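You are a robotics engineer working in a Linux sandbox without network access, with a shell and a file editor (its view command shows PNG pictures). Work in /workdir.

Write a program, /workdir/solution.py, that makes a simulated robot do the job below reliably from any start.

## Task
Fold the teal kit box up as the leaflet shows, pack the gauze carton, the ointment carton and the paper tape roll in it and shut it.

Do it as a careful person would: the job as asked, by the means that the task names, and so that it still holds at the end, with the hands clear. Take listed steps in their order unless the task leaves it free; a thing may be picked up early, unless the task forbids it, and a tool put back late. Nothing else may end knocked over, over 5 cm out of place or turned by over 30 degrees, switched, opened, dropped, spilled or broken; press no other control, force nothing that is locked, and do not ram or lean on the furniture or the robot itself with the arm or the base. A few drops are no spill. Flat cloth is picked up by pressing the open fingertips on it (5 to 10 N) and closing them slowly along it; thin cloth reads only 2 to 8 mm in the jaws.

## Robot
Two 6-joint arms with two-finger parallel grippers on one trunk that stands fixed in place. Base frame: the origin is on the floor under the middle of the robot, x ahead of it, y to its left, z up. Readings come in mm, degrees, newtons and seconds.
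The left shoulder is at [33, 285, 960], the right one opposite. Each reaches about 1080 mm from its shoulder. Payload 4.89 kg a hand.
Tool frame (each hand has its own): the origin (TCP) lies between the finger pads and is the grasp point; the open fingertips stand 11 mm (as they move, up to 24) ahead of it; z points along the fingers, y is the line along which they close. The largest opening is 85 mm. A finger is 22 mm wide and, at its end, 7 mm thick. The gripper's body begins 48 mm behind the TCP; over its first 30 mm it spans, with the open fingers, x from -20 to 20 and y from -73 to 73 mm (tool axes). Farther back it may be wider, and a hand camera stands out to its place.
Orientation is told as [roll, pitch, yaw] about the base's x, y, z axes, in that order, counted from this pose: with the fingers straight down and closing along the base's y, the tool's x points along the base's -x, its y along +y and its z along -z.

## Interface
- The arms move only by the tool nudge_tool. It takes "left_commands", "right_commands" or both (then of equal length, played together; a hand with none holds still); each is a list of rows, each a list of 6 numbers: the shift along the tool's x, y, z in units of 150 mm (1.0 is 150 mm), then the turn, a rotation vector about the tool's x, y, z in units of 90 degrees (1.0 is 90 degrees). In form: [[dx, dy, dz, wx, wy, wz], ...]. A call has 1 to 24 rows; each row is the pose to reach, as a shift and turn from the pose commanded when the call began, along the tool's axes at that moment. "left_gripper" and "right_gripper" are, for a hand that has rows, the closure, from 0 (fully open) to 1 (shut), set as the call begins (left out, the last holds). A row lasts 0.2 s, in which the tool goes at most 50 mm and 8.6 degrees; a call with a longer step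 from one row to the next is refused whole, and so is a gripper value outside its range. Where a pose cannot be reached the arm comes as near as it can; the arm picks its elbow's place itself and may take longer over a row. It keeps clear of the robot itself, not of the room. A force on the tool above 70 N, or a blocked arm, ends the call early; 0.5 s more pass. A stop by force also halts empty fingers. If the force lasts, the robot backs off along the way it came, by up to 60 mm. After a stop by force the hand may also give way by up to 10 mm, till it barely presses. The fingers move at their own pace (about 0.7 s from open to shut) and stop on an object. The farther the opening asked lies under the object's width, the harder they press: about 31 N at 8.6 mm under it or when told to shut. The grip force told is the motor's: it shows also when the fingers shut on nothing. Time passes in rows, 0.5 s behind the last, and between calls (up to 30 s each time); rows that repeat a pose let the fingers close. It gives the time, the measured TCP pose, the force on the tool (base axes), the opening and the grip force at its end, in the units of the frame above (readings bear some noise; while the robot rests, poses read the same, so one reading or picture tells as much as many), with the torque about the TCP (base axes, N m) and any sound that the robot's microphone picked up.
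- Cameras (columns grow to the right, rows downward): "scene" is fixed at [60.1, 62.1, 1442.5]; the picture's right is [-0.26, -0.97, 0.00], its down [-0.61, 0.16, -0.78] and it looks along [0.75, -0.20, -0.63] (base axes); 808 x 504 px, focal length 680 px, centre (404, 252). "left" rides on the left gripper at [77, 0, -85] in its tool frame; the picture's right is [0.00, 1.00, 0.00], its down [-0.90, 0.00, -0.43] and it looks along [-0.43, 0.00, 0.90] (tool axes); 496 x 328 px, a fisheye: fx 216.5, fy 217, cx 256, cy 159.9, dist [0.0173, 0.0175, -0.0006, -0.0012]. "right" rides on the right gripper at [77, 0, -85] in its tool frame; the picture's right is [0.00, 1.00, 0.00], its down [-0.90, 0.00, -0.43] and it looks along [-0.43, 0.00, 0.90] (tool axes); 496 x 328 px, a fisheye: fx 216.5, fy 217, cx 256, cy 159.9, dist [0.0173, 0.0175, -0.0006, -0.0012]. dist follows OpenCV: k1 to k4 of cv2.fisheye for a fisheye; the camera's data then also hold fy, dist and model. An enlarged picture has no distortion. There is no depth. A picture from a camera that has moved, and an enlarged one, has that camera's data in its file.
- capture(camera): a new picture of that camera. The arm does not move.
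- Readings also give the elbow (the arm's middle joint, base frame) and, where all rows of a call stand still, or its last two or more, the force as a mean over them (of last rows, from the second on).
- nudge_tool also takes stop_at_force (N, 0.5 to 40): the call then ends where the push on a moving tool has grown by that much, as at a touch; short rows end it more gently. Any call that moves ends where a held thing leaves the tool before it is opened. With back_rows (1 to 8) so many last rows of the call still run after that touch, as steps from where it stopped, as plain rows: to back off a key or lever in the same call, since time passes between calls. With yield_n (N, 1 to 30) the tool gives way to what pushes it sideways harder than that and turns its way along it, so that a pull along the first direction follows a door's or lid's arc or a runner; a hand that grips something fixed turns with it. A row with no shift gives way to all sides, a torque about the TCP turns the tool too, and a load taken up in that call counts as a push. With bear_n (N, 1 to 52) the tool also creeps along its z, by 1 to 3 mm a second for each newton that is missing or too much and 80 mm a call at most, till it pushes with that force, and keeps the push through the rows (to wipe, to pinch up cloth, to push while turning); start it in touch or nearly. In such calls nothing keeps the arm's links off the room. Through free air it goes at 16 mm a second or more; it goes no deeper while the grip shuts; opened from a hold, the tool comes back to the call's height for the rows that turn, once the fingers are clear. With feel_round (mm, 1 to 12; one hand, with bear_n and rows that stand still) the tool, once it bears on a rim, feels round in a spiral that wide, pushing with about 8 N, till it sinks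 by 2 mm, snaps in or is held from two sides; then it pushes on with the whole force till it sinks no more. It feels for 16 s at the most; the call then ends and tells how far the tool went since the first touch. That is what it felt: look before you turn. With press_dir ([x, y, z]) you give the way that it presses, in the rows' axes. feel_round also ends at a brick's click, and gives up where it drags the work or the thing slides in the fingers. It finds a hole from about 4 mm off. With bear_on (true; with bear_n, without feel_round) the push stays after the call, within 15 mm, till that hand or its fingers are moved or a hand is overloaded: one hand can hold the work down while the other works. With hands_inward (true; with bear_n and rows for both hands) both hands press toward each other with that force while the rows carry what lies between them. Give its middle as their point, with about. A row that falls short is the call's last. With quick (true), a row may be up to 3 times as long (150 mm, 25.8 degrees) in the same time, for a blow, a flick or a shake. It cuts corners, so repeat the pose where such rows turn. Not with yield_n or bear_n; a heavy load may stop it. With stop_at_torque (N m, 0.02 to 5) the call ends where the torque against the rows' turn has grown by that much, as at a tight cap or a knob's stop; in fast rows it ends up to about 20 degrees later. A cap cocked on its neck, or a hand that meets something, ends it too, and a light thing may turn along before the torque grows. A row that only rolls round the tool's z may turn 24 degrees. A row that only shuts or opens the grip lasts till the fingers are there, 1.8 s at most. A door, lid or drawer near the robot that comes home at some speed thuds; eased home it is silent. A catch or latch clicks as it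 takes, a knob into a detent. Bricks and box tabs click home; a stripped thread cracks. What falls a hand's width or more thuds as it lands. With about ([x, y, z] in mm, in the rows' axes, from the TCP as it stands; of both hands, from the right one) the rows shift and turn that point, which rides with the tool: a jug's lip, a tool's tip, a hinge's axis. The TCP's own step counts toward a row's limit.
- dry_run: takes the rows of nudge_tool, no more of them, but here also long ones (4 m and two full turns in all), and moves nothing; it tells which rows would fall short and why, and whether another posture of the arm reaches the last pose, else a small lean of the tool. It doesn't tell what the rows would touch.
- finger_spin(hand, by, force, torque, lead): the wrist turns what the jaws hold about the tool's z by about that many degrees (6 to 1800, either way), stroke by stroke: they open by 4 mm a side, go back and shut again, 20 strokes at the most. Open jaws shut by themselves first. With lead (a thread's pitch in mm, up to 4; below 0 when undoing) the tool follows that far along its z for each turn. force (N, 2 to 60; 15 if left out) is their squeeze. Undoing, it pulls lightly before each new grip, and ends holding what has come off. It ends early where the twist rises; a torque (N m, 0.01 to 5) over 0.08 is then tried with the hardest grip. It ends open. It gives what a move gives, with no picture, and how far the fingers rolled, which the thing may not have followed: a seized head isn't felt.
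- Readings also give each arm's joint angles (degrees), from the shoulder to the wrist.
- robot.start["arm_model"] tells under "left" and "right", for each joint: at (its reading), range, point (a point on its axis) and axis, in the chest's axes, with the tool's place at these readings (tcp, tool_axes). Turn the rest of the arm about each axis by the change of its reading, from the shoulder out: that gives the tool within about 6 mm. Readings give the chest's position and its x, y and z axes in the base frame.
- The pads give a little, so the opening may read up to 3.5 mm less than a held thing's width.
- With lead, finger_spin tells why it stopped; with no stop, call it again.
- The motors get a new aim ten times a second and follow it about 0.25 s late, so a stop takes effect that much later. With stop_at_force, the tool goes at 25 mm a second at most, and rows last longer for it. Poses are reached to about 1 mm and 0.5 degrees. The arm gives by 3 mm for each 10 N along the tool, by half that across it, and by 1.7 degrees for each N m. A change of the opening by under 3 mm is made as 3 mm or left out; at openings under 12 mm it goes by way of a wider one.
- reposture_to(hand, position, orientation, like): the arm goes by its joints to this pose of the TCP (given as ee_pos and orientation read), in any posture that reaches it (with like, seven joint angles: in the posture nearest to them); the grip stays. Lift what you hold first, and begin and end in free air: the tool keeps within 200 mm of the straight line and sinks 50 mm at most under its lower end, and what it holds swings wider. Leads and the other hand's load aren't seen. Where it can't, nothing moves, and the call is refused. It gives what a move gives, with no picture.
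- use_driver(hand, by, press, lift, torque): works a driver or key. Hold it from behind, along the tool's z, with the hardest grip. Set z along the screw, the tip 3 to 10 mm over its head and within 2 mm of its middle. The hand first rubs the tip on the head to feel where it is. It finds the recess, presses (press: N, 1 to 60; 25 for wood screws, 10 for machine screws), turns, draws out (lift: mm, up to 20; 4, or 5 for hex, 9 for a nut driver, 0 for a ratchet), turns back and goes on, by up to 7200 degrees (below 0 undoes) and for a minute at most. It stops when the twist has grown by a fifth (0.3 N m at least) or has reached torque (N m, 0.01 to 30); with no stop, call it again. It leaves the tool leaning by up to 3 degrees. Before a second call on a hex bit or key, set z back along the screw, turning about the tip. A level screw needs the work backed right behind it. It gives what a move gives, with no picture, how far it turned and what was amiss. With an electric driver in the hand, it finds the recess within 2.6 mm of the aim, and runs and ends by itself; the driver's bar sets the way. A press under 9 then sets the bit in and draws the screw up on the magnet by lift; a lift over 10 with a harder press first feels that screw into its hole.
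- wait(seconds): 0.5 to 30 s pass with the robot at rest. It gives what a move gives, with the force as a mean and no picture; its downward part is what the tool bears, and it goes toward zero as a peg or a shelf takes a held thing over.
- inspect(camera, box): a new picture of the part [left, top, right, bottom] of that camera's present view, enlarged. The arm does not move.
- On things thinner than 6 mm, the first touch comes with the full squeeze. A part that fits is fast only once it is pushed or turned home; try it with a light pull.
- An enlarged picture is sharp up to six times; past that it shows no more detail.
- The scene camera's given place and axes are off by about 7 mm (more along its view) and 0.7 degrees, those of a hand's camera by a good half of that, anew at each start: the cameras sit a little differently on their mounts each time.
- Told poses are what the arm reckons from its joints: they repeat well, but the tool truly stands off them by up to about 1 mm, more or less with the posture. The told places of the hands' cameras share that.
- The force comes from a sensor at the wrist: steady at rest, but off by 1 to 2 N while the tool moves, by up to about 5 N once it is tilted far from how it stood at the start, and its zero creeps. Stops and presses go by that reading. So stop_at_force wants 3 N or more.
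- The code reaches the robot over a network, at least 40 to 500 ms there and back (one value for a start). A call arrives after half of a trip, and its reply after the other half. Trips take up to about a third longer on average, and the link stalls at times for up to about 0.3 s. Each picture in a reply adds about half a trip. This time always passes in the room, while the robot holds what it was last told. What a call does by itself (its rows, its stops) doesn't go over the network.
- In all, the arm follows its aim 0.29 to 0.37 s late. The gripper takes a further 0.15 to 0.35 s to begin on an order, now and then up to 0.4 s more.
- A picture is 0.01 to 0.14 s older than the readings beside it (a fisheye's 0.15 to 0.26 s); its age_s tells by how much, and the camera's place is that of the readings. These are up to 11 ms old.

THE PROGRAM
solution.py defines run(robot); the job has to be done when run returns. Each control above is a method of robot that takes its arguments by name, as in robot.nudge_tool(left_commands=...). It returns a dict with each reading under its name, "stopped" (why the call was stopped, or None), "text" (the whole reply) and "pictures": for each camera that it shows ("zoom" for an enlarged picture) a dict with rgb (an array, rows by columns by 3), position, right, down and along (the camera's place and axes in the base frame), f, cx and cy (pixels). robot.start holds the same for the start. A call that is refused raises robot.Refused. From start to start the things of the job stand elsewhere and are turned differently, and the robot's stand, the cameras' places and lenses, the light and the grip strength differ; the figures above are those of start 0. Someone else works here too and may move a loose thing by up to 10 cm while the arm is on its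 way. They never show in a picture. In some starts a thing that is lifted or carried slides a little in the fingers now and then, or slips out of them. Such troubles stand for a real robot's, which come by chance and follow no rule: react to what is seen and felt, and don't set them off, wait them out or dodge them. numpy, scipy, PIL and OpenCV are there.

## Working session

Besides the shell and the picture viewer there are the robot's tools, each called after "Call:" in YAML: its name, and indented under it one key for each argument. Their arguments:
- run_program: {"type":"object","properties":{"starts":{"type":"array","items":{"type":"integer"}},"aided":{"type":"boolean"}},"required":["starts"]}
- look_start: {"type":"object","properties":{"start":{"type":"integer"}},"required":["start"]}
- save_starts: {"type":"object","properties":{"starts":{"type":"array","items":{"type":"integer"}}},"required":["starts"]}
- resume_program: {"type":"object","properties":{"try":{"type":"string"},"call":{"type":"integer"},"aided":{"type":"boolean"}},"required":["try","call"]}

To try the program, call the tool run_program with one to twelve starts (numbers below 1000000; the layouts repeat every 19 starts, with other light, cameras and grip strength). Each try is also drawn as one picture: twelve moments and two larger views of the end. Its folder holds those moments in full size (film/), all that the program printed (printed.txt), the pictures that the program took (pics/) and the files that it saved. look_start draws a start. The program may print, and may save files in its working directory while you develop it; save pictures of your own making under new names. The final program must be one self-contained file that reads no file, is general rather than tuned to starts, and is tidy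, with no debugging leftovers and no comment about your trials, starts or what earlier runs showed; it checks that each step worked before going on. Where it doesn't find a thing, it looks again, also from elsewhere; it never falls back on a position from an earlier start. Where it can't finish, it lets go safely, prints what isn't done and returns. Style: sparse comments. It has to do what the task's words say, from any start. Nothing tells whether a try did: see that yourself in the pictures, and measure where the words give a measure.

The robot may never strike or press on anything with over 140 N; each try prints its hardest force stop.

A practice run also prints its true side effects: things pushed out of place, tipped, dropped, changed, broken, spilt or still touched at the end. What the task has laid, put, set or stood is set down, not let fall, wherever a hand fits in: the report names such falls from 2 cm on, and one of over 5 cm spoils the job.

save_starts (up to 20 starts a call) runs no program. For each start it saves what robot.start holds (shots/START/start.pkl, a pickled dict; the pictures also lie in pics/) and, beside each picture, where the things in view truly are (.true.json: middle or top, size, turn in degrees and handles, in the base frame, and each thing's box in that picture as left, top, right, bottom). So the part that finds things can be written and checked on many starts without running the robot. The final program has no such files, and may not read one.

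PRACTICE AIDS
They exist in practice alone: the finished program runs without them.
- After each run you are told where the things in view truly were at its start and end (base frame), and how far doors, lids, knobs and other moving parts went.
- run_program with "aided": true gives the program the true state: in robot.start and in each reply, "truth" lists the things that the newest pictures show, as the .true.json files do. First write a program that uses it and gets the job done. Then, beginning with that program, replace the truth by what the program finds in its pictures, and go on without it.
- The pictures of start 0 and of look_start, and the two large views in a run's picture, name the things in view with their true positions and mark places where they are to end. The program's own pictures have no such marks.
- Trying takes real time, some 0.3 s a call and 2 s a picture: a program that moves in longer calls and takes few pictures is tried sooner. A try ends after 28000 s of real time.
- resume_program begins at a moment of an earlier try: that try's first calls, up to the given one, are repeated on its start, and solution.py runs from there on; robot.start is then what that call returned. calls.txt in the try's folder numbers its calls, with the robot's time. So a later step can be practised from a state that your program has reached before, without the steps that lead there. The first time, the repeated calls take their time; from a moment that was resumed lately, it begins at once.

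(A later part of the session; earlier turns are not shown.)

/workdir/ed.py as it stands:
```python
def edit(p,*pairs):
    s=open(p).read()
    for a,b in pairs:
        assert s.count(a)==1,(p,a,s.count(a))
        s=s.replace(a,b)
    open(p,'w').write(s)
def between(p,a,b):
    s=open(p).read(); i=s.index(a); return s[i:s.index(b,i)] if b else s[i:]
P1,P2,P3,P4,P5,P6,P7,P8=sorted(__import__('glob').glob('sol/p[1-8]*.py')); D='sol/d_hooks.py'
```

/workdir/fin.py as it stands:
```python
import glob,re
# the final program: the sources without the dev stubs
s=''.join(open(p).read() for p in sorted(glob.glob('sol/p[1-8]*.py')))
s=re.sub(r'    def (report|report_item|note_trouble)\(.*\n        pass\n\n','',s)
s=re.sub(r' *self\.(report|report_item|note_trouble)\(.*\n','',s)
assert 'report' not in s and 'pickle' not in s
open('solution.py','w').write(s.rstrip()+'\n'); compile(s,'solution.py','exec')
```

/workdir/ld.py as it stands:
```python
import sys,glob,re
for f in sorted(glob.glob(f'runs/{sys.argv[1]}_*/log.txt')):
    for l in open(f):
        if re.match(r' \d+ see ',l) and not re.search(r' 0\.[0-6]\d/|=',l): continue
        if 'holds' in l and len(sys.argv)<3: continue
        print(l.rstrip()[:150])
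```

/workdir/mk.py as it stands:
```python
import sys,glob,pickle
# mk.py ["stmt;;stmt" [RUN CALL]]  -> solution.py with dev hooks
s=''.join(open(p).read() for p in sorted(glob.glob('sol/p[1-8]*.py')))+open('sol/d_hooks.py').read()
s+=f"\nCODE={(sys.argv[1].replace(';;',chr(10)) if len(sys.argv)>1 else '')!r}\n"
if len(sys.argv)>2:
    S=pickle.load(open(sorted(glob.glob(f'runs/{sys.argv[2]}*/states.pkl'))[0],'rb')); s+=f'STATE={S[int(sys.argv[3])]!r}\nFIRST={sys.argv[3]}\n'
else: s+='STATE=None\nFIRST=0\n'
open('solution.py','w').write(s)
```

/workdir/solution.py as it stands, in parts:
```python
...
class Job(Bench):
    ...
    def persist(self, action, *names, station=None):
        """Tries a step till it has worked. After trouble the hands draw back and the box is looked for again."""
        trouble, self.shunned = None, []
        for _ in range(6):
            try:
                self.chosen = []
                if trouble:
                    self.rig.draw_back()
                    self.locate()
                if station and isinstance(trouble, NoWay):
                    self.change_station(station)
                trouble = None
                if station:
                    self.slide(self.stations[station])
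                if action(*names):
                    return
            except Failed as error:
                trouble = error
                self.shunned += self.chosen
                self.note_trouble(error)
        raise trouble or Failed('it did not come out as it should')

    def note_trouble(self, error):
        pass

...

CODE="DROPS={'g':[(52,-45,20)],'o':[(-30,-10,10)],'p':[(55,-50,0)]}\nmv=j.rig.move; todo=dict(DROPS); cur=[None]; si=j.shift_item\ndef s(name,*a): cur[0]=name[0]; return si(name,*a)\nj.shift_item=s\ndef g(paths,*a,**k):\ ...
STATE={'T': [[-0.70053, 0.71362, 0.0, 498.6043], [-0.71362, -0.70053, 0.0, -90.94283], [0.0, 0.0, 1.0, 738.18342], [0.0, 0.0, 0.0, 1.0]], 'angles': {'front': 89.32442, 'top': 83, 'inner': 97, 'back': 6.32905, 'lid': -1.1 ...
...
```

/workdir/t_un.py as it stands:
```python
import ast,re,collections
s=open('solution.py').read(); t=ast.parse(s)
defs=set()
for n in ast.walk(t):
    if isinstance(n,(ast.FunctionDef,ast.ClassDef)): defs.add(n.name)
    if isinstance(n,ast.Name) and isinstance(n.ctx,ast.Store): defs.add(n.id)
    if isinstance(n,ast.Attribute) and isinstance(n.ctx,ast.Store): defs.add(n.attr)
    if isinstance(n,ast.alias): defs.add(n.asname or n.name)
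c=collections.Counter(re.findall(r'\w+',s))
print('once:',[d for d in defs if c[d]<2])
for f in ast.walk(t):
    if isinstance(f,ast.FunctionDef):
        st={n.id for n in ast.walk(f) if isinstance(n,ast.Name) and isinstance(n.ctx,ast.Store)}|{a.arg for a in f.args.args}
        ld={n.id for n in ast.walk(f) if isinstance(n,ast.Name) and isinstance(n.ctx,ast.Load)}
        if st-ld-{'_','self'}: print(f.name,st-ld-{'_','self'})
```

Call:
resume_program:
  try: "064_start55"
  call: 375
  aided: true

```text
start 55: the program ran to its end; ended at 882 s after 4 calls; force stops 0; side effects: none; picture: runs/071_start55/film.png
truly, at the start (base frame, mm): teal kit box middle [722.0, -195.0, 741.0], turned -123.0 degrees; gauze carton middle [1120.0, -386.0, 751.0], turned -177.0 degrees; teal kit box inside top [723.0, -196.0, 743.0], turned -123.0 degrees; ointment carton middle [955.0, -519.0, 750.0], turned 169.0 degrees; paper tape roll middle [620.0, 247.0, 749.0], turned 79.0 degrees; teal kit box right side middle [658.0, -291.0, 741.0], turned to 0.0 degrees (shut 90.0, open 0.0); teal kit box right front ear middle [575.0, -236.0, 741.0], turned to -0.0 degrees (shut 90.0, open 0.0); teal kit box left front ear middle [702.0, -43.0, 741.0], turned to -0.0 degrees (shut 90.0, open 0.0); teal kit box inner wall middle [594.0, -111.0, 741.0], turned to 0.0 degrees (shut 90.0, open 0.0); teal kit box right back ear middle [740.0, -345.0, 741.0], turned to 0.0 degrees (shut 90.0, open 0.0); teal kit box wall top middle [617.0, -126.0, 741.0], turned to -0.0 degrees (shut 90.0, open 0.0); teal kit box front wall middle [640.0, -141.0, 741.0], turned to -0.0 degrees (shut 90.0, open 0.0); teal kit box right lid wing middle [826.0, -390.0, 741.0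], turned to 0.0 degrees (shut 90.0, open 0.0); teal kit box back wall middle [804.0, -249.0, 741.0], turned to -0.0 degrees (shut 90.0, open 0.0); teal kit box left side middle [786.0, -98.0, 741.0], turned to 0.0 degrees (shut 90.0, open 0.0); leaflet middle [929.0, 42.0, 873.0], turned -48.0 degrees
truly, at the end (base frame, mm): teal kit box middle [500.0, -91.0, 741.0], turned -135.0 degrees; gauze carton middle [1120.0, -386.0, 751.0], turned -177.0 degrees; teal kit box inside top [501.0, -92.0, 743.0], turned -135.0 degrees; ointment carton middle [955.0, -519.0, 750.0], turned 169.0 degrees; teal kit box lid flap middle [689.0, -278.0, 776.0], turned to 64.5 degrees (shut 90.0, open 0.0); teal kit box lid middle [636.0, -225.0, 752.0], turned to -0.3 degrees (shut 90.0, open 0.0); teal kit box right lid wing middle [577.0, -287.0, 770.0], turned to 97.0 degrees (shut 90.0, open 0.0); teal kit box left lid wing middle [695.0, -167.0, 770.0], turned to 100.6 degrees (shut 90.0, open 0.0); teal kit box back wall middle [570.0, -160.0, 744.0], turned to 5.2 degrees (shut 90.0, open 0.0); teal kit box right back ear middle [504.0, -186.0, 765.0], turned to 93.4 degrees (shut 90.0, open 0.0); teal kit box left back ear middle [595.0, -94.0, 765.0], turned to 92.2 degrees (shut 90.0, open 0.0); teal kit box right side middle [436.0, -156.0, 766.0], turned to 90.3 degrees (shut 90.0, open 0.0); teal kit box left side middle [564.0, -26.0, 766.0], turned to 90.0 degrees (shut 90.0, open 0.0); teal kit box wall top middle [449.0, -41.0, 790.0], turned to 84.1 degrees (shut 90.0, open 0.0); teal kit box inner wall middle [452.0, -44.0, 767.0], turned to 95.0 degrees (shut 90.0, open 0.0); teal kit box front wall middle [447.0, -39.0, 766.0], turned to 89.4 degrees (shut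 90.0, open 0.0)
truly, parts that move: teal kit box right side turns from 90 (shut) to 0 (open) degrees: 0 at the start, 0 to 90.3 on the way, 90.3 at the end; teal kit box right front ear turns from 90 (shut) to 0 (open) degrees: -0 at the start, -0 to -0 on the way, -0 at the end; teal kit box left front ear turns from 90 (shut) to 0 (open) degrees: -0 at the start, -0 to -0 on the way, -0 at the end; teal kit box inner wall turns from 90 (shut) to 0 (open) degrees: 0 at the start, 0 to 95 on the way, 95 at the end; teal kit box right back ear turns from 90 (shut) to 0 (open) degrees: 0 at the start, 0 to 93.4 on the way, 93.4 at the end; teal kit box wall top turns from 90 (shut) to 0 (open) degrees: -0 at the start, -0 to 84.1 on the way, 84.1 at the end; teal kit box front wall turns from 90 (shut) to 0 (open) degrees: -0 at the start, -0 to 89.4 on the way, 89.4 at the end; teal kit box right lid wing turns from 90 (shut) to 0 (open) degrees: 0 at the start, 0 to 97 on the way, 97 at the end
 self.persist(self.pack, name, station='lid')
    ~~~~~~~~~~~~^^^^^^^^^^^^^^^^^^^^^^^^^^^^^^^^
  File "solution.py", line 2280, in persist
    if action(*names):
       ~~~~~~^^^^^^^^
  File "solution.py", line 2207, in pack
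    self.shift_item(name, TRAY_PLACES[name], in_box=True)
    ~~~~~~~~~~~~~~~^^^^^^^^^^^^^^^^^^^^^^^^^^^^^^^^^^^^^^
TypeError: s() got an unexpected keyword argument 'in_box'
```

```bash
cd /workdir && sed -i 's/def s(name,\*a): cur\[0\]=name\[0\]; return si(name,\*a)/def s(name,*a,**k): cur[0]=name[0]; return si(name,*a,**k)/' drop.txt && export OMP_NUM_THREADS=1; python mk.py "DROPS={'g':[(52,-45,20)],'o':[(-30,-10,10)],'p':[(55,-50,0)]};;$(cat drop.txt)" 064_start55 375
```

```text
(no output)
```

Call:
resume_program:
  try: "064_start55"
  call: 375
  aided: true

```text
start 55: the program ran to its end; ended at 2007 s after 953 calls; force stops 0; side effects: none; picture: runs/072_start55/film.png
truly, at the start (base frame, mm): teal kit box middle [722.0, -195.0, 741.0], turned -123.0 degrees; gauze carton middle [1120.0, -386.0, 751.0], turned -177.0 degrees; teal kit box inside top [723.0, -196.0, 743.0], turned -123.0 degrees; ointment carton middle [955.0, -519.0, 750.0], turned 169.0 degrees; paper tape roll middle [620.0, 247.0, 749.0], turned 79.0 degrees; teal kit box right side middle [658.0, -291.0, 741.0], turned to 0.0 degrees (shut 90.0, open 0.0); teal kit box right front ear middle [575.0, -236.0, 741.0], turned to -0.0 degrees (shut 90.0, open 0.0); teal kit box left front ear middle [702.0, -43.0, 741.0], turned to -0.0 degrees (shut 90.0, open 0.0); teal kit box inner wall middle [594.0, -111.0, 741.0], turned to 0.0 degrees (shut 90.0, open 0.0); teal kit box right back ear middle [740.0, -345.0, 741.0], turned to 0.0 degrees (shut 90.0, open 0.0); teal kit box wall top middle [617.0, -126.0, 741.0], turned to -0.0 degrees (shut 90.0, open 0.0); teal kit box front wall middle [640.0, -141.0, 741.0], turned to -0.0 degrees (shut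 90.0, open 0.0); teal kit box right lid wing middle [826.0, -390.0, 741.0], turned to 0.0 degrees (shut 90.0, open 0.0); teal kit box back wall middle [804.0, -249.0, 741.0], turned to -0.0 degrees (shut 90.0, open 0.0); teal kit box left side middle [786.0, -98.0, 741.0], turned to 0.0 degrees (shut 90.0, open 0.0); leaflet middle [929.0, 42.0, 873.0], turned -48.0 degrees
truly, at the end (base frame, mm): teal kit box middle [497.0, -92.0, 741.0], turned -134.0 degrees; gauze carton middle [643.0, -211.0, 757.0], turned 46.0 degrees; teal kit box inside top [498.0, -94.0, 743.0], turned -134.0 degrees; ointment carton middle [544.0, -123.0, 753.0], turned 53.0 degrees; paper tape roll middle [466.0, -99.0, 752.0], turned -60.0 degrees; teal kit box lid middle [633.0, -226.0, 744.0], turned to -1.2 degrees (shut 90.0, open 0.0); teal kit box left lid wing middle [694.0, -168.0, 762.0], turned to 100.5 degrees (shut 90.0, open 0.0); teal kit box lid flap middle [689.0, -280.0, 763.0], turned to 64.3 degrees (shut 90.0, open 0.0); teal kit box right lid wing middle [576.0, -289.0, 762.0], turned to 96.9 degrees (shut 90.0, open 0.0); teal kit box back wall middle [567.0, -161.0, 742.0], turned to 2.0 degrees (shut 90.0, open 0.0); teal kit box left back ear middle [592.0, -95.0, 765.0], turned to 92.0 degrees (shut 90.0, open 0.0); teal kit box right back ear middle [501.0, -187.0, 766.0], turned to 93.2 degrees (shut 90.0, open 0.0); teal kit box left side middle [561.0, -27.0, 766.0], turned to 90.0 degrees (shut 90.0, open 0.0); teal kit box right side middle [433.0, -158.0, 766.0], turned to 89.8 degrees (shut 90.0, open 0.0); teal kit box wall top middle [446.0, -43.0, 790.0], turned to 84.7 degrees (shut 90.0, open 0.0); teal kit box inner wall middle [449.0, -45.0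, 767.0], turned to 94.4 degrees (shut 90.0, open 0.0)
truly, parts that move: teal kit box right side turns from 90 (shut) to 0 (open) degrees: 0 at the start, 0 to 91.6 on the way, 89.8 at the end; teal kit box right front ear turns from 90 (shut) to 0 (open) degrees: -0 at the start, -0 to 89.6 on the way, 89.6 at the end; teal kit box left front ear turns from 90 (shut) to 0 (open) degrees: -0 at the start, -0 to 89.6 on the way, 89.6 at the end; teal kit box inner wall turns from 90 (shut) to 0 (open) degrees: 0 at the start, 0 to 96 on the way, 94.4 at the end; teal kit box right back ear turns from 90 (shut) to 0 (open) degrees: 0 at the start, 0 to 93.4 on the way, 93.2 at the end; teal kit box wall top turns from 90 (shut) to 0 (open) degrees: -0 at the start, -0 to 84.9 on the way, 84.7 at the end; teal kit box front wall turns from 90 (shut) to 0 (open) degrees: -0 at the start, -0 to 89.5 on the way, 89.4 at the end; teal kit box right lid wing turns from 90 (shut) to 0 (open) degrees: 0 at the start, 0 to 97 on the way, 96.9 at the end
The gauze carton has to be taken anew: injected.
The gauze carton has to be taken anew: the fingers met something on their way down.
The gauze carton has to be taken anew: the fingers met something on their way down.
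The ointment carton has to be taken anew: injected.
The paper tape roll has to be taken anew: injected.
The paper tape roll has to be taken anew: the fingers are empty.
 in <module>
  File "solution.py", line 2312, in close
    self.put_in(name)
    ~~~~~~~~~~~^^^^^^
  File "solution.py", line 2307, in put_in
    self.persist(self.pack, name, station='lid')
    ~~~~~~~~~~~~^^^^^^^^^^^^^^^^^^^^^^^^^^^^^^^^
  File "solution.py", line 2286, in persist
    raise trouble or Failed('it did not come out as it should')
<run_path>.Failed: it did not come out as it should
```

```bash
cd /workdir && python ld.py 072
```

```text
#378 shift_item gauze carton
#378 shift_item gauze carton
   plan r turn 0 lean -42 [0, 0, 0, 180] [0, 190, 3, 270]
 384 gauze box -225,648,-43 err [-0.9  1.7] 0 z751 t0
   DROPPED at 52 -45 20
 404 gauze box 60,4,-30 err [  5.8 -32.8] 4 z772 t90
   plan l[145,10,52,0,0,0]
 419 gauze box 53,-41,-70 err [-20.5   4.9] -37 z772 t90
   plan l[54,-121,53,0,0,0]
 432 gauze box 45,-12,-75 err [ 5.8 -9.3] 39 z772 t90
   plan l turn 90 lean 15 [0, 0, 0, 0] [-20, 190, 3, 60]
 437 gauze box 41,-13,-85 err [ 8.3 -5.8] 29 z772 t90
 446 gauze box 70,-34,-67 err [-27.6 -11.6] -43 z772 t90
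   plan l[147,-38,52,0,0,0]
 460 gauze box 46,-10,-75 err [  6.4 -12.4] 39 z772 t90
   plan l turn 90 lean -15 [0, 0, 0, 180] [-20, 190, 3, 30]
 467 gauze box 41,-46,-87 err [-15.1  16.6] 27 z772 t90
   plan l[42,-125,53,0,0,0]
 482 gauze box 43,-12,-79 err [ 6.9 -8.2] 35 z772 t90
   plan l turn 0 lean 30 [0, 0, 0, 192] [-20, 190, 3, 0]
 487 gauze box 42,-21,-89 err [ 1.9 -1.2] 25 z772 t90
 496 gauze box 38,-14,-66 err [10.3 -2.7] -33 z772 t90
 TROUBLE 496 Failed the gauze carton could not be moved in persist pack s shift_item
#499 shift_item ointment carton
   plan r turn 0 lean -15 [0, 0, 0, 180] [-8, 44, 3, 180]
 503 ointm box -6,626,-57 err [-0.8  1.3] 0 z750 t0
   DROPPED at -30 -10 10
 524 gauze box 57,-1,-33 err [  4.2 -24.8] -13 z772 t90
 527 ointm box -34,-8,9 err [0.2 0.4] -1 z753 t0
   plan l turn 0 lean 0 [0, 0, 0, 0] [-8, 44, 3, 180]
 534 ointm box -34,-8,10 err [0.2 0.4] 0 z753 t0
 556 ointm box -9,43,1 err [-0.9  1.4] 1 z753 t0
#556 shift_item paper tape roll
   plan r turn 0 lean 0 [0, 0, 0, 0] [-15, -18, 3, 240]
 562 paper box -328,-146,-46 err [-0.6 -0.2] 11 z749 t0
   DROPPED at 55 -50 0
 591 see1 -45,-272,1.1 err [-1.6  1. ] 0.5 0.84/1030 sd0.3
 594 gauze box 21,-50,-73 err [-5.2 32.9] -6 z772 t90
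 597 ointm box -9,43,-1 err [-0.7  1.1] 0 z753 t0
 600 paper box 22,-74,-46 err [ 6.7 38.5] -3 z806 t14
   plan l[22,-138,52,0,0,0]
 615 gauze box 50,-37,-70 err [-15.2   3.3] -37 z772 t90
 618 ointm box -10,43,-0 err [0.6 2.2] -0 z753 t0
 621 paper box 22,-72,-46 err [ 9.2 37.9] -3 z806 t14
   plan l turn 0 lean 0 [0, 0, 0, 80] [-15, -10, 3, 120]
 627 paper box 22,-74,-46 err [ 8.2 38.9] -3 z806 t14
 645 gauze box 42,-28,-87 err [-4.2  5. ] -34 z772 t90
 648 ointm box -8,43,0 err [-1.8  1.6] -0 z753 t0
 651 paper box 27,-72,-46 err [ 4.6 35.8] -3 z806 t14
   plan l[38,-7,50,0,0,0]
 665 gauze box 52,-41,-70 err [-19.6   5. ] -28 z772 t90
 668 ointm box -11,45,1 err [2.4 1.2] 1 z753 t0
 671 paper box -93,60,-46 err [185.7  31.3] -3 z805 t13
   plan l[-29,59,52,0,0,0]
 684 gauze box 40,-25,-75 err [0.2 2. ] -33 z772 t90
 687 ointm box -9,43,-0 err [-0.8  1.1] 0 z753 t0
 690 paper box -40,65,-47 err [152.7 -11.7] -3 z805 t13
   plan l[-44,133,50,0,0,0]
 703 gauze box 52,-42,-71 err [-20.7   5. ] -29 z772 t90
 706 ointm box -9,43,-0 err [-1.1  0.7] 0 z753 t0
 709 paper box 23,-78,-47 err [ 4.3 39. ] -2 z805 t13
   plan l[24,-7,53,0,0,0]
 721 gauze box 51,-41,-70 err [-18.5   5.7] -32 z772 t90
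 724 ointm box -10,45,-2 err [2. 0.] -2 z753 t0
 727 paper box -28,22,-46 err [113.3  11. ] 44 z765 t90
#727 draw_free paper tape roll
   plan l[-28,22,22,0,0,0]
 743 gauze box 44,-45,-89 err [-17.7  12.8] -38 z772 t90
 746 ointm box -9,44,-1 err [-0.8  0.3] 0 z753 t0
 749 paper box 46,-48,-46 err [11.2  3.8] 44 z765 t90
   plan l[45,-121,53,0,0,0]
 762 gauze box 50,-39,-70 err [-17.1   4.4] -19 z772 t90
 765 ointm box -12,47,-3 err [3.8 0.6] -2 z753 t0
 768 paper box -93,58,-46 err [183.8  32.4] 44 z765 t90
 TROUBLE 768 Failed the paper tape roll could not be moved in persist pack s shift_item
 774 paper box -41,67,-46 err [154.8 -11.6] 44 z765 t90
#774 carry
   plan l[0,0]
#787 shift_item paper tape roll
   plan l[-45,135,50,0,0,0]
 801 gauze box 51,-45,-77 err [-22.    8.6] -42 z772 t90
 804 ointm box -9,43,-0 err [-1.5  0.9] 0 z753 t0
 807 paper box 48,-48,-46 err [9.2 2.3] 44 z765 t90
   plan l[48,-121,53,0,0,0]
 820 gauze box 50,-40,-72 err [-17.1   6.6] -37 z772 t90
 823 ointm box -12,46,-0 err [3.4 1.7] 0 z753 t0
 826 paper box -93,59,-46 err [186.2  27.8] 44 z765 t90
   plan l[-29,59,52,0,0,0]
 839 gauze box 43,-46,-82 err [-17.   15.4] 43 z772 t90
 842 ointm box -9,43,-0 err [-1.1  1.1] 0 z753 t0
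 845 paper box -41,65,-46 err [153.2 -14.2] 44 z765 t90
   plan l[-45,133,50,0,0,0]
 858 gauze box 50,-43,-74 err [-20.2   7.4] -39 z772 t90
 861 ointm box -9,43,-1 err [-1.2  0.7] -1 z753 t0
 864 paper box 46,-48,-46 err [12.   3.6] 44 z765 t90
   plan l[45,-121,53,0,0,0]
 877 gauze box 50,-40,-73 err [-17.7   6.3] -38 z772 t90
 880 ointm box -12,42,-1 err [0.8 4.3] -1 z753 t0
 883 paper box -94,57,-46 err [185.5  29.4] 44 z765 t90
   plan l[-30,57,52,0,0,0]
 896 gauze box 47,-43,-68 err [-17.5  10. ] -33 z772 t90
 899 ointm box -9,43,-0 err [-1.   1.1] 0 z753 t0
 902 paper box -41,66,-47 err [153.5 -14.6] 44 z765 t90
   plan l[-45,134,50,0,0,0]
 915 gauze box 50,-45,-77 err [-21.4   8.5] -42 z772 t90
 918 ointm box -9,43,-0 err [-1.4  0.8] 0 z753 t0
 921 paper box 44,-47,-47 err [13.1  4.3] 44 z765 t90
#921 draw_free paper tape roll
   plan l[44,-47,22,90,0,0]
 934 see -72,-265,-2.2 err [-18.   19.6] -1.8 0.46/377 sd1.8
 949 see1 -71,-241,-0.6 err [-1.1  2.3] -0.1 0.88/991 sd0.3
 952 gauze box 40,-21,-66 err [3.2 0. ] 31 z772 t90
 955 ointm box -8,44,0 err [-0.9  0.6] -0 z753 t0
 958 paper box 58,-46,-47 err [ 4.3 -3.6] 43 z765 t90
 TROUBLE 958 Failed the paper tape roll could not be moved in persist pack s shift_item
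#961 carry
   plan l[0,0]
#975 shift_item paper tape roll
#975 draw_free paper tape roll
   plan l[58,-46,22,0,0,0]
 992 gauze box 43,-30,89 err [-34.   18.7] -16 z766 t153
 995 ointm box -12,46,-3 err [3.5 1.2] -2 z753 t0
 998 paper box -28,22,-47 err [92.1 13.2] -32 z764 t139
#998 draw_free paper tape roll
   plan l[-28,22,22,0,0,0]
 1011 gauze box 41,-32,-87 err [-33.8  21.6] -13 z766 t153
 1014 ointm box -9,43,-0 err [-0.8  1. ] 0 z753 t0
 1017 paper box 39,-45,-47 err [-2.7 12. ] -32 z764 t140
#1017 draw_free paper tape roll
   plan l[39,-45,22,0,0,0]
 1033 gauze box 40,-8,88 err [-31.6  23.3] 8 z770 t140
 1036 ointm box -10,55,11 err [0.5 0.6] 2 z754 t0
 1039 paper box -30,28,-47 err [68.9 14.5] -17 z763 t143
#1039 draw_free paper tape roll
   plan l[-30,28,22,0,0,0]
 1055 gauze box 20,47,-82 err [23.5 -1.1] 9 z768 t148
 1058 ointm box -9,55,9 err [ 0.  -0.6] 0 z754 t0
 1061 paper box 22,-23,-47 err [-1.5 11.4] -21 z764 t142
   plan l turn 0 lean 0 [0, 0, 0, 300] [32, -18, 3, 60]
 1066 paper box 30,-12,-47 err [ 0.5 -2.6] -21 z764 t142
   plan l turn 0 lean 0 [0, 0, 0, 320] [32, -18, 3, 60]
 1070 paper box 27,-17,-47 err [-0.5  3.4] -21 z764 t142
 TROUBLE 1082 Failed the paper tape roll met something on its way down in pack s shift_item put
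#1097 carry
   plan l[0,0]
 1116 gauze box 20,43,-81 err [21.9  0.4] 6 z767 t149
 1119 ointm box -9,55,10 err [ 0.1 -0.3] 1 z753 t0
 1122 paper box 25,-25,-45 err [-2.9  9.7] -21 z764 t142
 1125 gauze box 19,44,-81 err [22.9  0.9] 6 z767 t149
#1125 shift_item gauze carton
   plan l[29,125,50,0,0,0]
 1139 ointm box -12,54,13 err [0.8 2.5] 4 z753 t0
 1142 paper box -44,73,-45 err [117.3 -14.7] -21 z764 t141
 1145 gauze box 43,20,85 err [-7.3 -1.4] -7 z766 t153
#1145 draw_free gauze carton
   plan l[43,20,25,0,0,0]
 1161 ointm box -11,59,8 err [ 2.4 -1.6] -0 z753 t0
 1164 paper box -30,29,-45 err [75.9  5.1] -23 z764 t141
 1167 gauze box 34,-15,-89 err [-26.8  29.7] -1 z766 t153
#1167 shift_item gauze carton
   plan l turn 0 lean 15 [0, 0, 0, 192] [-20, 190, 3, 0]
 1172 gauze box 32,-15,80 err [-24.8  30.7] -12 z766 t153
  STOP 1177 stopped in row 4 (left hand): the held thing left the tool; the comman
 1195 gauze box 25,188,-2 err [-1.5  0.5] 1 z757 t179
#1195 shift_item gauze carton
#1195 shift_item gauze carton
   plan l turn 0 lean 0 [0, 0, 0, 0] [-20, 190, 3, 0]
 1200 gauze box 23,190,-2 err [1.  0.5] 1 z757 t179
 1221 gauze box -20,189,-1 err [0.6 0.7] 0 z756 t179
#1221 shift_item gauze carton
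#1221 shift_item gauze carton
   plan l turn 0 lean 0 [0, 0, 0, 0] [-20, 190, 3, 0]
 1226 gauze box -20,189,0 err [0.6 1.2] 1 z756 t179
 1247 gauze box -20,189,0 err [0.8 1.6] 1 z757 t179
#1247 shift_item gauze carton
#1247 shift_item gauze carton
   plan l turn 0 lean 0 [0, 0, 0, 0] [-20, 190, 3, 0]
 1252 gauze box -20,190,-1 err [0.8 1.1] 0 z757 t179
 1274 gauze box -20,189,0 err [0.8 2.1] 0 z757 t179
#1274 shift_item gauze carton
#1274 shift_item gauze carton
   plan l turn 0 lean 0 [0, 0, 0, 0] [-20, 190, 3, 0]
 1279 gauze box -20,189,0 err [0.8 2.1] 0 z757 t179
 1300 gauze box -20,189,0 err [0.8 2. ] 0 z756 t179
#1300 shift_item gauze carton
#1300 shift_item gauze carton
   plan l turn 0 lean 0 [0, 0, 0, 0] [-20, 190, 3, 0]
 1305 gauze box -20,189,-1 err [0.8 1.5] -1 z756 t179
 1327 gauze box -20,188,0 err [0.8 1.9] 0 z757 t179
Traceback (most recent call last):
  File "solution.py", line 2461, in run
    try: exec(CODE,globals()|{'j':j,'robot':r})
         ~~~~^^^^^^^^^^^^^^^^^^^^^^^^^^^^^^^^^^
  File "<string>", line 16, in <module>
  File "solution.py", line 2312, in close
    self.put_in(name)
    ~~~~~~~~~~~^^^^^^
  File "solution.py", line 2307, in put_in
    self.persist(self.pack, name, station='lid')
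    ~~~~~~~~~~~~^^^^^^^^^^^^^^^^^^^^^^^^^^^^^^^^
  File "solution.py", line 2286, in persist
    raise trouble or Failed('it did not come out as it should')
<run_path>.Failed: it did not come out as it should

# 1327 end {'front': 89, 'top': 85, 'inner': 94, 'back': 2, 'lid': -1, 'flap': 64, 'ns': 90, 'nfe': 90, 'nbe': 93, 'nw': 97, 'fs': 90, 'ffe': 90, 'fbe
```

```bash
cd /workdir && export OMP_NUM_THREADS=1; python mk.py "DROPS={'g':[(-10,-42,0)],'o':[(-25,-15,10)],'p':[(56,-30,0)]};;$(cat drop.txt)" 064_start55 375
```

```text
(no output)
```

Call:
resume_program:
  try: "064_start55"
  call: 375
  aided: true

```text
start 55: the program ran to its end; ended at 2304 s after 783 calls; force stops 0; side effects: w kit back is still touched; w kit lid is still touched; w roll was dropped, not set down; paper tape roll was let fall 6 cm into its place; picture: runs/073_start55/film.png
truly, at the start (base frame, mm): teal kit box middle [722.0, -195.0, 741.0], turned -123.0 degrees; gauze carton middle [1120.0, -386.0, 751.0], turned -177.0 degrees; teal kit box inside top [723.0, -196.0, 743.0], turned -123.0 degrees; ointment carton middle [955.0, -519.0, 750.0], turned 169.0 degrees; paper tape roll middle [620.0, 247.0, 749.0], turned 79.0 degrees; teal kit box right side middle [658.0, -291.0, 741.0], turned to 0.0 degrees (shut 90.0, open 0.0); teal kit box right front ear middle [575.0, -236.0, 741.0], turned to -0.0 degrees (shut 90.0, open 0.0); teal kit box left front ear middle [702.0, -43.0, 741.0], turned to -0.0 degrees (shut 90.0, open 0.0); teal kit box inner wall middle [594.0, -111.0, 741.0], turned to 0.0 degrees (shut 90.0, open 0.0); teal kit box right back ear middle [740.0, -345.0, 741.0], turned to 0.0 degrees (shut 90.0, open 0.0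); teal kit box wall top middle [617.0, -126.0, 741.0], turned to -0.0 degrees (shut 90.0, open 0.0); teal kit box front wall middle [640.0, -141.0, 741.0], turned to -0.0 degrees (shut 90.0, open 0.0); teal kit box right lid wing middle [826.0, -390.0, 741.0], turned to 0.0 degrees (shut 90.0, open 0.0); teal kit box back wall middle [804.0, -249.0, 741.0], turned to -0.0 degrees (shut 90.0, open 0.0); teal kit box left side middle [786.0, -98.0, 741.0], turned to 0.0 degrees (shut 90.0, open 0.0); leaflet middle [929.0, 42.0, 873.0], turned -48.0 degrees
truly, at the end (base frame, mm): teal kit box middle [502.0, -82.0, 764.0], turned -137.0 degrees; gauze carton middle [507.0, -60.0, 786.0], turned 45.0 degrees; teal kit box inside top [503.0, -84.0, 765.0], turned -137.0 degrees; ointment carton middle [460.0, -87.0, 779.0], turned -175.0 degrees; paper tape roll middle [414.0, -107.0, 754.0], turned 18.0 degrees; teal kit box right lid wing middle [432.0, -154.0, 779.0], turned to 92.4 degrees (shut 90.0, open 0.0); teal kit box right back ear middle [501.0, -181.0, 759.0], turned to 89.6 degrees (shut 90.0, open 0.0); teal kit box right side middle [434.0, -147.0, 750.0], turned to 90.1 degrees (shut 90.0, open 0.0); teal kit box lid flap middle [435.0, -55.0, 835.0], turned to 64.9 degrees (shut 90.0, open 0.0); teal kit box lid middle [491.0, -111.0, 827.0], turned to 76.2 degrees (shut 90.0, open 0.0); teal kit box wall top middle [440.0, -44.0, 809.0], turned to 86.3 degrees (shut 90.0, open 0.0); teal kit box back wall middle [547.0, -144.0, 785.0], turned to 85.5 degrees (shut 90.0, open 0.0); teal kit box front wall middle [444.0, -35.0, 787.0], turned to 89.4 degrees (shut 90.0, open 0.0); teal kit box inner wall middle [449.0, -41.0, 787.0], turned to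 92.9 degrees (shut 90.0, open 0.0); teal kit box left lid wing middle [546.0, -47.0, 846.0], turned to 99.6 degrees (shut 90.0, open 0.0); teal kit box left side middle [557.0, -32.0, 822.0], turned to 89.8 degrees (shut 90.0, open 0.0)
truly, parts that move: teal kit box right side turns from 90 (shut) to 0 (open) degrees: 0 at the start, 0 to 90.3 on the way, 90.1 at the end; teal kit box right front ear turns from 90 (shut) to 0 (open) degrees: -0 at the start, -0 to 91 on the way, 89.6 at the end; teal kit box left front ear turns from 90 (shut) to 0 (open) degrees: -0 at the start, -0 to 89.6 on the way, 89.6 at the end; teal kit box inner wall turns from 90 (shut) to 0 (open) degrees: 0 at the start, 0 to 95.9 on the way, 92.9 at the end; teal kit box right back ear turns from 90 (shut) to 0 (open) degrees: 0 at the start, 0 to 106.7 on the way, 89.6 at the end; teal kit box wall top turns from 90 (shut) to 0 (open) degrees: -0 at the start, -0 to 86.5 on the way, 86.3 at the end; teal kit box front wall turns from 90 (shut) to 0 (open) degrees: -0 at the start, -0 to 90.7 on the way, 89.4 at the end; teal kit box right lid wing turns from 90 (shut) to 0 (open) degrees: 0 at the start, 0 to 102.3 on the way, 92.4 at the end
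The gauze carton has to be taken anew: injected.
The gauze carton has to be taken anew: the fingers met something on their way down.
The ointment carton has to be taken anew: injected.
The paper tape roll has to be taken anew: injected.
n f(self,*a,**k)
  File "solution.py", line 2216, in shut
    self.swing_lid()
    ~~~~~~~~~~~~~~^^
  File "solution.py", line 2233, in swing_lid
    rig.move({pusher: home}, step=4, rest=2)
    ~~~~~~~~^^^^^^^^^^^^^^^^^^^^^^^^^^^^^^^^
  File "<string>", line 13, in g
  File "solution.py", line 855, in move
    raise Failed('a hand met something hard')
<run_path>.Failed: a hand met something hard
```

```bash
cd /workdir && python ld.py 073 | head -90
```

```text
#378 shift_item gauze carton
#378 shift_item gauze carton
   plan r turn 0 lean -42 [0, 0, 0, 180] [0, 190, 3, 270]
 384 gauze box -225,648,-43 err [-0.9  1.7] 0 z751 t0
   DROPPED at -10 -42 0
 404 gauze box -17,-41,0 err [3.5 7.8] 1 z772 t47
   plan l turn 90 lean 0 [0, 0, 0, 0] [-20, 190, 3, 90]
 411 gauze box -16,-46,0 err [-1.  10.3] 1 z772 t47
 420 gauze box -18,-40,-28 err [4.9 8.9] -29 z771 t45
   plan l[-15,-121,53,0,0,0]
 434 gauze box -20,-36,-5 err [7.3 8.4] -5 z769 t36
   plan l turn 90 lean 0 [0, 0, 0, 0] [-20, 190, 3, 90]
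 439 gauze box -13,-37,-5 err [1.3 4.4] -5 z769 t36
 460 gauze box -25,189,-86 err [-0.7  1.9] 0 z754 t0
 463 gauze box -25,189,-85 err [-0.7  2.4] 1 z754 t0
#463 shift_item gauze carton
   plan l turn 90 lean 0 [0, 0, 0, 0] [-290, -330, 0, 0]
 468 gauze box -24,189,-87 err [-0.7  1.4] -1 z754 t0
 487 gauze box -245,-82,1 err [-0.5  2.3] 0 z751 t0
#487 carry
   plan l[0,0]
#500 shift_item gauze carton
   plan l turn 0 lean 0 [0, 0, 0, 0] [-30, -20, 3, 90]
 505 gauze box -244,-60,1 err [0.  2.3] 0 z751 t0
 525 gauze box -32,-22,-89 err [-1.8  4.2] 1 z754 t0
#525 shift_item ointment carton
   plan r turn 0 lean -15 [0, 0, 0, 180] [-8, 44, 3, 180]
 529 ointm box -23,625,-56 err [-0.8  1.3] 0 z750 t0
   DROPPED at -25 -15 10
 551 gauze box -30,-20,-90 err [-1.4 -0.6] 0 z754 t0
 554 ointm box -33,-5,4 err [11.2 -3.8] -6 z775 t0
#554 draw_free ointment carton
   plan l[-33,-5,24,120,0,15]
 572 gauze box -30,-23,88 err [-3.   2.8] -2 z754 t0
 575 ointm box -21,-23,22 err [-7.9  6.8] 16 z775 t0
#575 draw_free ointment carton
   plan l[-21,-23,24,0,0,0]
 591 gauze box -30,-20,88 err [-2.3  2.1] -1 z754 t0
 594 ointm box -10,-4,82 err [ -4.1 -11.1] -13 z775 t0
#594 draw_free ointment carton
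   plan l[-10,-4,24,30,15,0]
 610 gauze box -30,-19,87 err [-1.3  2.3] -3 z754 t0
 613 ointm box -24,5,6 err [7.8 3.1] 2 z775 t0
#613 draw_free ointment carton
   plan l[-24,5,24,120,0,15]
 629 gauze box -29,-21,90 err [-2.   2.8] 0 z754 t0
 632 ointm box -16,12,3 err [ 8.5 -4.8] 0 z775 t0
#632 draw_free ointment carton
   plan l[-16,12,24,0,0,0]
 648 gauze box -29,-18,89 err [-1.5  0.8] -1 z754 t0
 651 ointm box -17,-18,29 err [-11.4  17.9] 27 z775 t0
#651 draw_free ointment carton
   plan l[-17,-18,24,150,15,0]
 668 gauze box -31,-17,-89 err [1.5 3.3] 1 z754 t0
 671 ointm box 0,-3,64 err [-13.2   0.3] -28 z775 t0
#671 draw_free ointment carton
   plan l[0,-3,24,90,0,0]
 687 gauze box -27,-7,89 err [ 5.7 -4.5] -1 z754 t0
 690 ointm box -19,7,2 err [6.5 9.1] 0 z775 t0
 TROUBLE 690 Failed the ointment carton could not be moved in persist pack s shift_item
#693 carry
   plan l[0,0]
#706 shift_item paper tape roll
   plan r turn 0 lean -15 [0, 0, 0, 0] [48, -26, 3, 300]
 713 paper box -324,-151,-45 err [-0.6 -0.2] 11 z749 t0
   DROPPED at 56 -30 0
 732 gauze box -28,-6,-89 err [ 4.9 -5.2] 0 z754 t0
 735 ointm box -14,-2,1 err [ 16.  -11.4] -4 z775 t0
 738 paper box 105,-27,-45 err [-21.  -19.8] 45 z765 t90
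   plan l[34,-26,52,0,0,0]
 755 gauze box -29,-12,-89 err [1.9 0.8] 0 z754 t0
 758 ointm box -17,-4,-2 err [18.1 -7.3] -7 z775 t0
 761 paper box 15,7,-46 err [67.  20.2] 45 z765 t90
 764 gauze box -32,-16,89 err [0.9 4.8] -2 z754 t0
 767 ointm box -40,-12,28 err [29.1 15.2] 23 z775 t0
#767 shift_item ointment carton
#767 draw_free ointment carton
   plan l[-40,-12,24,0,0,0]
 780 see -38,-254,-0.3 err [20.  22.4] -0.9 0.29/512 sd1.1
 795 see1 -7,-254,0.4 err [-2.5  0.8] -0.2 0.81/864 sd0.3
 798 gauze box -32,-12,-90 err [1.7 4. ] -0 z754 t0
 801 paper box 82,-11,-46 err [  6.9 -15.2] -45 z765 t90
 804 ointm box -17,-13,-27 err [ 9.9 -0.1] -31 z775 t0
#804 draw_free ointment carton
   plan l[-17,-13,24,30,15,0]
 820 gauze box -28,-13,-86 err [0.5 2.5] 3 z754 t0
 823 paper box -35,23,-46 err [113.7  44.8] 45 z765 t90
 826 ointm box 28,-25,3 err [-23.9 -20.5] -0 z775 t0
#826 shift_item ointment carton
   plan l turn 0 lean 30 [0, 0, 0, 15] [-20, 190, 3, 180]
```

```bash
cd /workdir && for f in $(grep -l "left the tool" runs/0[3-6]*/log.txt); do if grep -q DROPPED $f; then continue; fi; python - "$f" <<'EOF'
import sys,re
L=open(sys.argv[1]).read().splitlines()
last=''
for i,l in enumerate(L):
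    if l.startswith('#'): last=l
    if 'left the tool' in l and 'shift_item' in last:
        print('==',sys.argv[1]); print('\n'.join(x[:130] for x in L[max(0,i-4):i+4] if 'see ' not in x))
EOF
done | head -80
```

```text
== runs/043_start1/log.txt
#509 shift_item ointment carton
   plan r turn 0 lean 30 [0, 0, 0, 180] [22, 44, 3, 180]
 516 ointm box -148,556,-32 err [-0.1  0.6] -1 z750
  STOP 522 stopped in row 24 (right hand): the held thing left the tool; the comm
 527 ointm box -109,253,-85 err [ 0.2 -0.3] -1 z750
   plan r turn 0 lean 0 [0, 0, 0, 42] [8, 48, 3, 180]
 532 ointm box -110,253,-84 err [ 0.7 -0.3] -0 z750
== runs/043_start2/log.txt
#527 shift_item ointment carton
   plan l turn 0 lean -15 [0, 0, 0, -15] [-8, 44, 3, 180]
 532 ointm box -307,345,38 err [-0.1  0.2] -1 z750
  STOP 538 stopped in row 11 (left hand): the held thing left the tool; the comma
 543 ointm box -217,254,16 err [0.5 0.9] 0 z750
   plan l turn 0 lean 0 [0, 0, 0, 0] [-8, 44, 3, 180]
 548 ointm box -216,254,16 err [0.5 0.4] 0 z750
== runs/053_start40/log.txt
#425 shift_item gauze carton
   plan l turn 0 lean -15 [0, 0, 0, 180] [-30, -20, 3, 90]
 431 gauze box -62,414,43 err [-0.6 -0.2] 0 z751
  STOP 436 stopped in row 7 (left hand): the held thing left the tool; the comman
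 444 gauze box -62,415,43 err [-0.9 -1. ] 0 z751
   plan l turn 0 lean -15 [0, 0, 0, 180] [-30, -20, 3, 90]
== runs/054_start39/log.txt
#448 shift_item gauze carton
   plan r turn 0 lean 0 [0, 0, 0, 180] [-30, -20, 3, 270]
 455 gauze box -337,-152,29 
  STOP 468 stopped in row 5 (right hand): the held thing left the tool; the comma
   468 heard: crack
  STOP 484 stopped in row 5 (right hand): the held thing left the tool; the comma
PROBE gauze carton 55 0.5:55.2/0>0 1:54.8/2>2 1.5:54.8/3>4 2:52.7/0>0CRACK 2.5:52.7/0>0 3:51.7/0>0 3.5:51.7/0>0 4:51.7/2>2 5:50.0/
== runs/054_start39/log.txt
   plan r turn 0 lean 0 [0, 0, 0, 180] [-30, -20, 3, 270]
 455 gauze box -337,-152,29 
  STOP 468 stopped in row 5 (right hand): the held thing left the tool; the comma
   468 heard: crack
  STOP 484 stopped in row 5 (right hand): the held thing left the tool; the comma
PROBE gauze carton 55 0.5:55.2/0>0 1:54.8/2>2 1.5:54.8/3>4 2:52.7/0>0CRACK 2.5:52.7/0>0 3:51.7/0>0 3.5:51.7/0>0 4:51.7/2>2 5:50.0/
#500 shift_item ointment carton
   plan r turn 0 lean 30 [0, 0, 0, 180] [-8, 44, 3, 0]
== runs/054_start39/log.txt
PROBE gauze carton 55 0.5:55.2/0>0 1:54.8/2>2 1.5:54.8/3>4 2:52.7/0>0CRACK 2.5:52.7/0>0 3:51.7/0>0 3.5:51.7/0>0 4:51.7/2>2 5:50.0/
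#500 shift_item ointment carton
   plan r turn 0 lean 30 [0, 0, 0, 180] [-8, 44, 3, 0]
 506 ointm box -140,561,-33 
  STOP 516 stopped in row 5 (right hand): the held thing left the tool; the comma
   547 heard: crack
PROBE ointment carton 28 0.5:27.9/1>1 1:27.9/3>3 1.5:26.5/0>0 2:26.5/0>0 2.5:26.0/3>3 3:26.0/4>4 3.5:27.9/0>1 4:25.2/3>4 5:24.8/7>
#550 shift_item paper tape roll
== runs/056_start39/log.txt
PROBE gauze -6 1:54.8/2>54.8/4
PROBE gauze -6 0:55.6/0>55.6/0 3:54.4/12>54.4/11
PROBE gauze -6 0:55.6/0>55.6/0 3:54.4/10>54.4/9
PROBE gauze -6 0:55.6/0>55.6/0 3:54.4/10>54.4/10
  STOP 484 stopped in row 5 (right hand): the held thing left the tool; the comma
   484 heard: crack
PROBE gauze -6 -1 2:52.7/0>52.7/0CRACK
PROBE gauze -6 -1 2:52.7/0>52.7/0
== runs/057_start39/log.txt
 455 gauze box -337,-152,30 err [0.9 0.4] 1 z751
PROBE -6 (60.9, 0.1)  [ 0.2  1.4 -0.3] {'centre': [676.0, 211.0, 751.0], 'size': [58.0, 55.0, 22.0], 'yaw': -15.0}
PROBE 1 (54.8, 2.8)  [-0.1  1.8 -0.4] {'centre': [677.0, 211.0, 751.0], 'size': [58.0, 55.0, 22.0], 'yaw': -15.0}
PROBE 1.5 (54.8, 3.9)  [0.6 1.6 0. ] {'centre': [677.0, 211.0, 751.0], 'size': [58.0, 55.0, 22.0], 'yaw': -15.0}
  STOP 466 stopped in row 5 (right hand): the held thing left the tool; the comma
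   466 heard: crack
PROBE 2 (53.1, 0.1) heard: crack [-0.1  1.2 -0.2] {'centre': [677.0, 211.0, 751.0], 'size': [58.0, 55.0, 22.0], 'yaw': -15.0}
PROBE 2 (53.1, 0.0)  [ 0.2  1.  -0.3] {'centre': [677.0, 211.0, 751.0], 'size': [58.0, 55.0, 22.0], 'yaw': -15.0}
== runs/057_start39/log.txt
   466 heard: crack
PROBE 2 (53.1, 0.1) heard: crack [-0.1  1.2 -0.2] {'centre': [677.0, 211.0, 751.0], 'size': [58.0, 55.0, 22.0], 'yaw': -15.0}
PROBE 2 (53.1, 0.0)  [ 0.2  1.  -0.3] {'centre': [677.0, 211.0, 751.0], 'size': [58.0, 55.0, 22.0], 'yaw': -15.0}
PROBE 4 (51.7, 1.6)  [-0.1  1.  -0.2] {'centre': [677.0, 211.0, 751.0], 'size': [58.0, 55.0, 22.0], 'yaw': -15.0}
  STOP 476 stopped in row 5 (right hand): the held thing left the tool; the comma
PROBE 5 (50.4, 0.1)  [ 0.   0.9 -0.6] {'centre': [676.0, 211.0, 751.0], 'size': [58.0, 55.0, 22.0], 'yaw': -14.0}
PROBE 7 (49.1, 2.6)  [-0.3  1.1 -0.4] {'centre': [676.0, 211.0, 751.0], 'size': [58.0, 55.0, 22.0], 'yaw': -14.0}
PROBE -6 (60.9, 0.2)  [-0.2  1.  -0.5] {'centre': [676.0, 211.0, 751.0], 'size': [58.0, 55.0, 22.0], 'yaw': -14.0}
== runs/058_start32/log.txt
   plan l[0,0,3,90,0,0]
#30 shift_item gauze carton
   plan r turn 0 lean 0 [0, 0, 0, 0] [-80, -355, 0, 30]Exception ignored on flushing sys.stdout:
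BrokenPipeError: [Errno 32] Broken pipe
Exception ignored on flushing sys.stdout:
BrokenPipeError: [Errno 32] Broken pipe
Exception ignored on flushing sys.stdout:
BrokenPipeError: [Errno 32] Broken pipe
```

```bash
cd /workdir && for f in $(grep -l "left the tool\|fingers are empty" runs/0[5-6][0-9]*/log.txt | grep -v "05[4-7]_"); do if grep -q DROPPED $f; then continue; fi; python - "$f" <<'EOF'
import sys,re
L=open(sys.argv[1]).read().splitlines()
last=''
for i,l in enumerate(L):
    if l.startswith('#'): last=l
    if 'left the tool' in l and 'shift_item' in last:
        print('==',sys.argv[1]); print('\n'.join(x[:110] for x in L[max(0,i-3):i+4] if 'see ' not in x and 'plan' not in x))
EOF
done | head -60
```

```text
== runs/053_start40/log.txt
#425 shift_item gauze carton
 431 gauze box -62,414,43 err [-0.6 -0.2] 0 z751
  STOP 436 stopped in row 7 (left hand): the held thing left the tool; the comman
 444 gauze box -62,415,43 err [-0.9 -1. ] 0 z751
== runs/058_start32/log.txt
#30 shift_item gauze carton
 35 gauze box -102,368,9 err [-1.   0.9] -0 z751
  STOP 74 stopped in row 5 (right hand): the held thing left the tool; the comma
PROBE gauze 61:61.2/0 58:58.3/0 55:55.3/0 52:54.3/10 | 3:8 3:10 3:8 3:11 3:8 3.3:11 2.7:8 3.6:10 2.5:6 4:15 2.
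#95 shift_item ointment carton
== runs/058_start35/log.txt
#31 shift_item gauze carton
 36 gauze box -129,390,2 err [0.3 0.7] -1 z751
  STOP 84 stopped in row 5 (right hand): the held thing left the tool; the comma
PROBE gauze 61:61.2/0 58:58.5/0 55:55.1/0 52:54.3/10 | 3:9 3:9 3:9 3:8 3:8 3.3:9 2.7:8 3.6:11 2.5:5 4:12 2.3:5
#96 shift_item ointment carton
== runs/058_start39/log.txt
#31 shift_item gauze carton
 35 gauze box 134,-343,-1 err [1.6 0.3] 0 z751
  STOP 73 stopped in row 5 (right hand): the held thing left the tool; the comma
   73 heard: crack
PROBE gauze 61:61.1/0 58:58.4/0 55:57.1/10 | 3:10 3:10 3:11 3:10 3:10 3.3:9 2.7:10 3.6:15 2.5:9 4:14 2.3:0 STE
#94 shift_item ointment carton
== runs/064_start50/log.txt
 434 ointm box -104,459,80 err [-0.4  0.2] -1 z750
   holds 441 24.5 27.7 9.6
  STOP 442 stopped in row 9 (left hand): the held thing left the tool; the comman
 450 ointm box -68,398,62 err [0.1 0.9] -0 z750
```

```bash
cd /workdir && export OMP_NUM_THREADS=1; cat > /tmp/e3.py <<'EOF'
from ed import *
edit(P8,
('''                self.shunned += self.chosen
                self.note_trouble(error)
''','''                self.shunned += self.chosen
                print(f'A step has to be done again: {error}.')
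                self.note_trouble(error)
'''))
EOF
PYTHONPATH=. python /tmp/e3.py; python fin.py && python t_un.py; grep -cE '.{121,}' solution.py; grep -nE '.{121,}' solution.py; wc -l solution.py; diff <(cat final_067.py) solution.py | grep -c '^[<>]'; python -m pyflakes solution.py 2>&1 | head; cp solution.py final_074.py; cp -r sol sol_bak074
```

```text
once: ['run']
0
2333 solution.py
137
python3.13: No module named pyflakes
```

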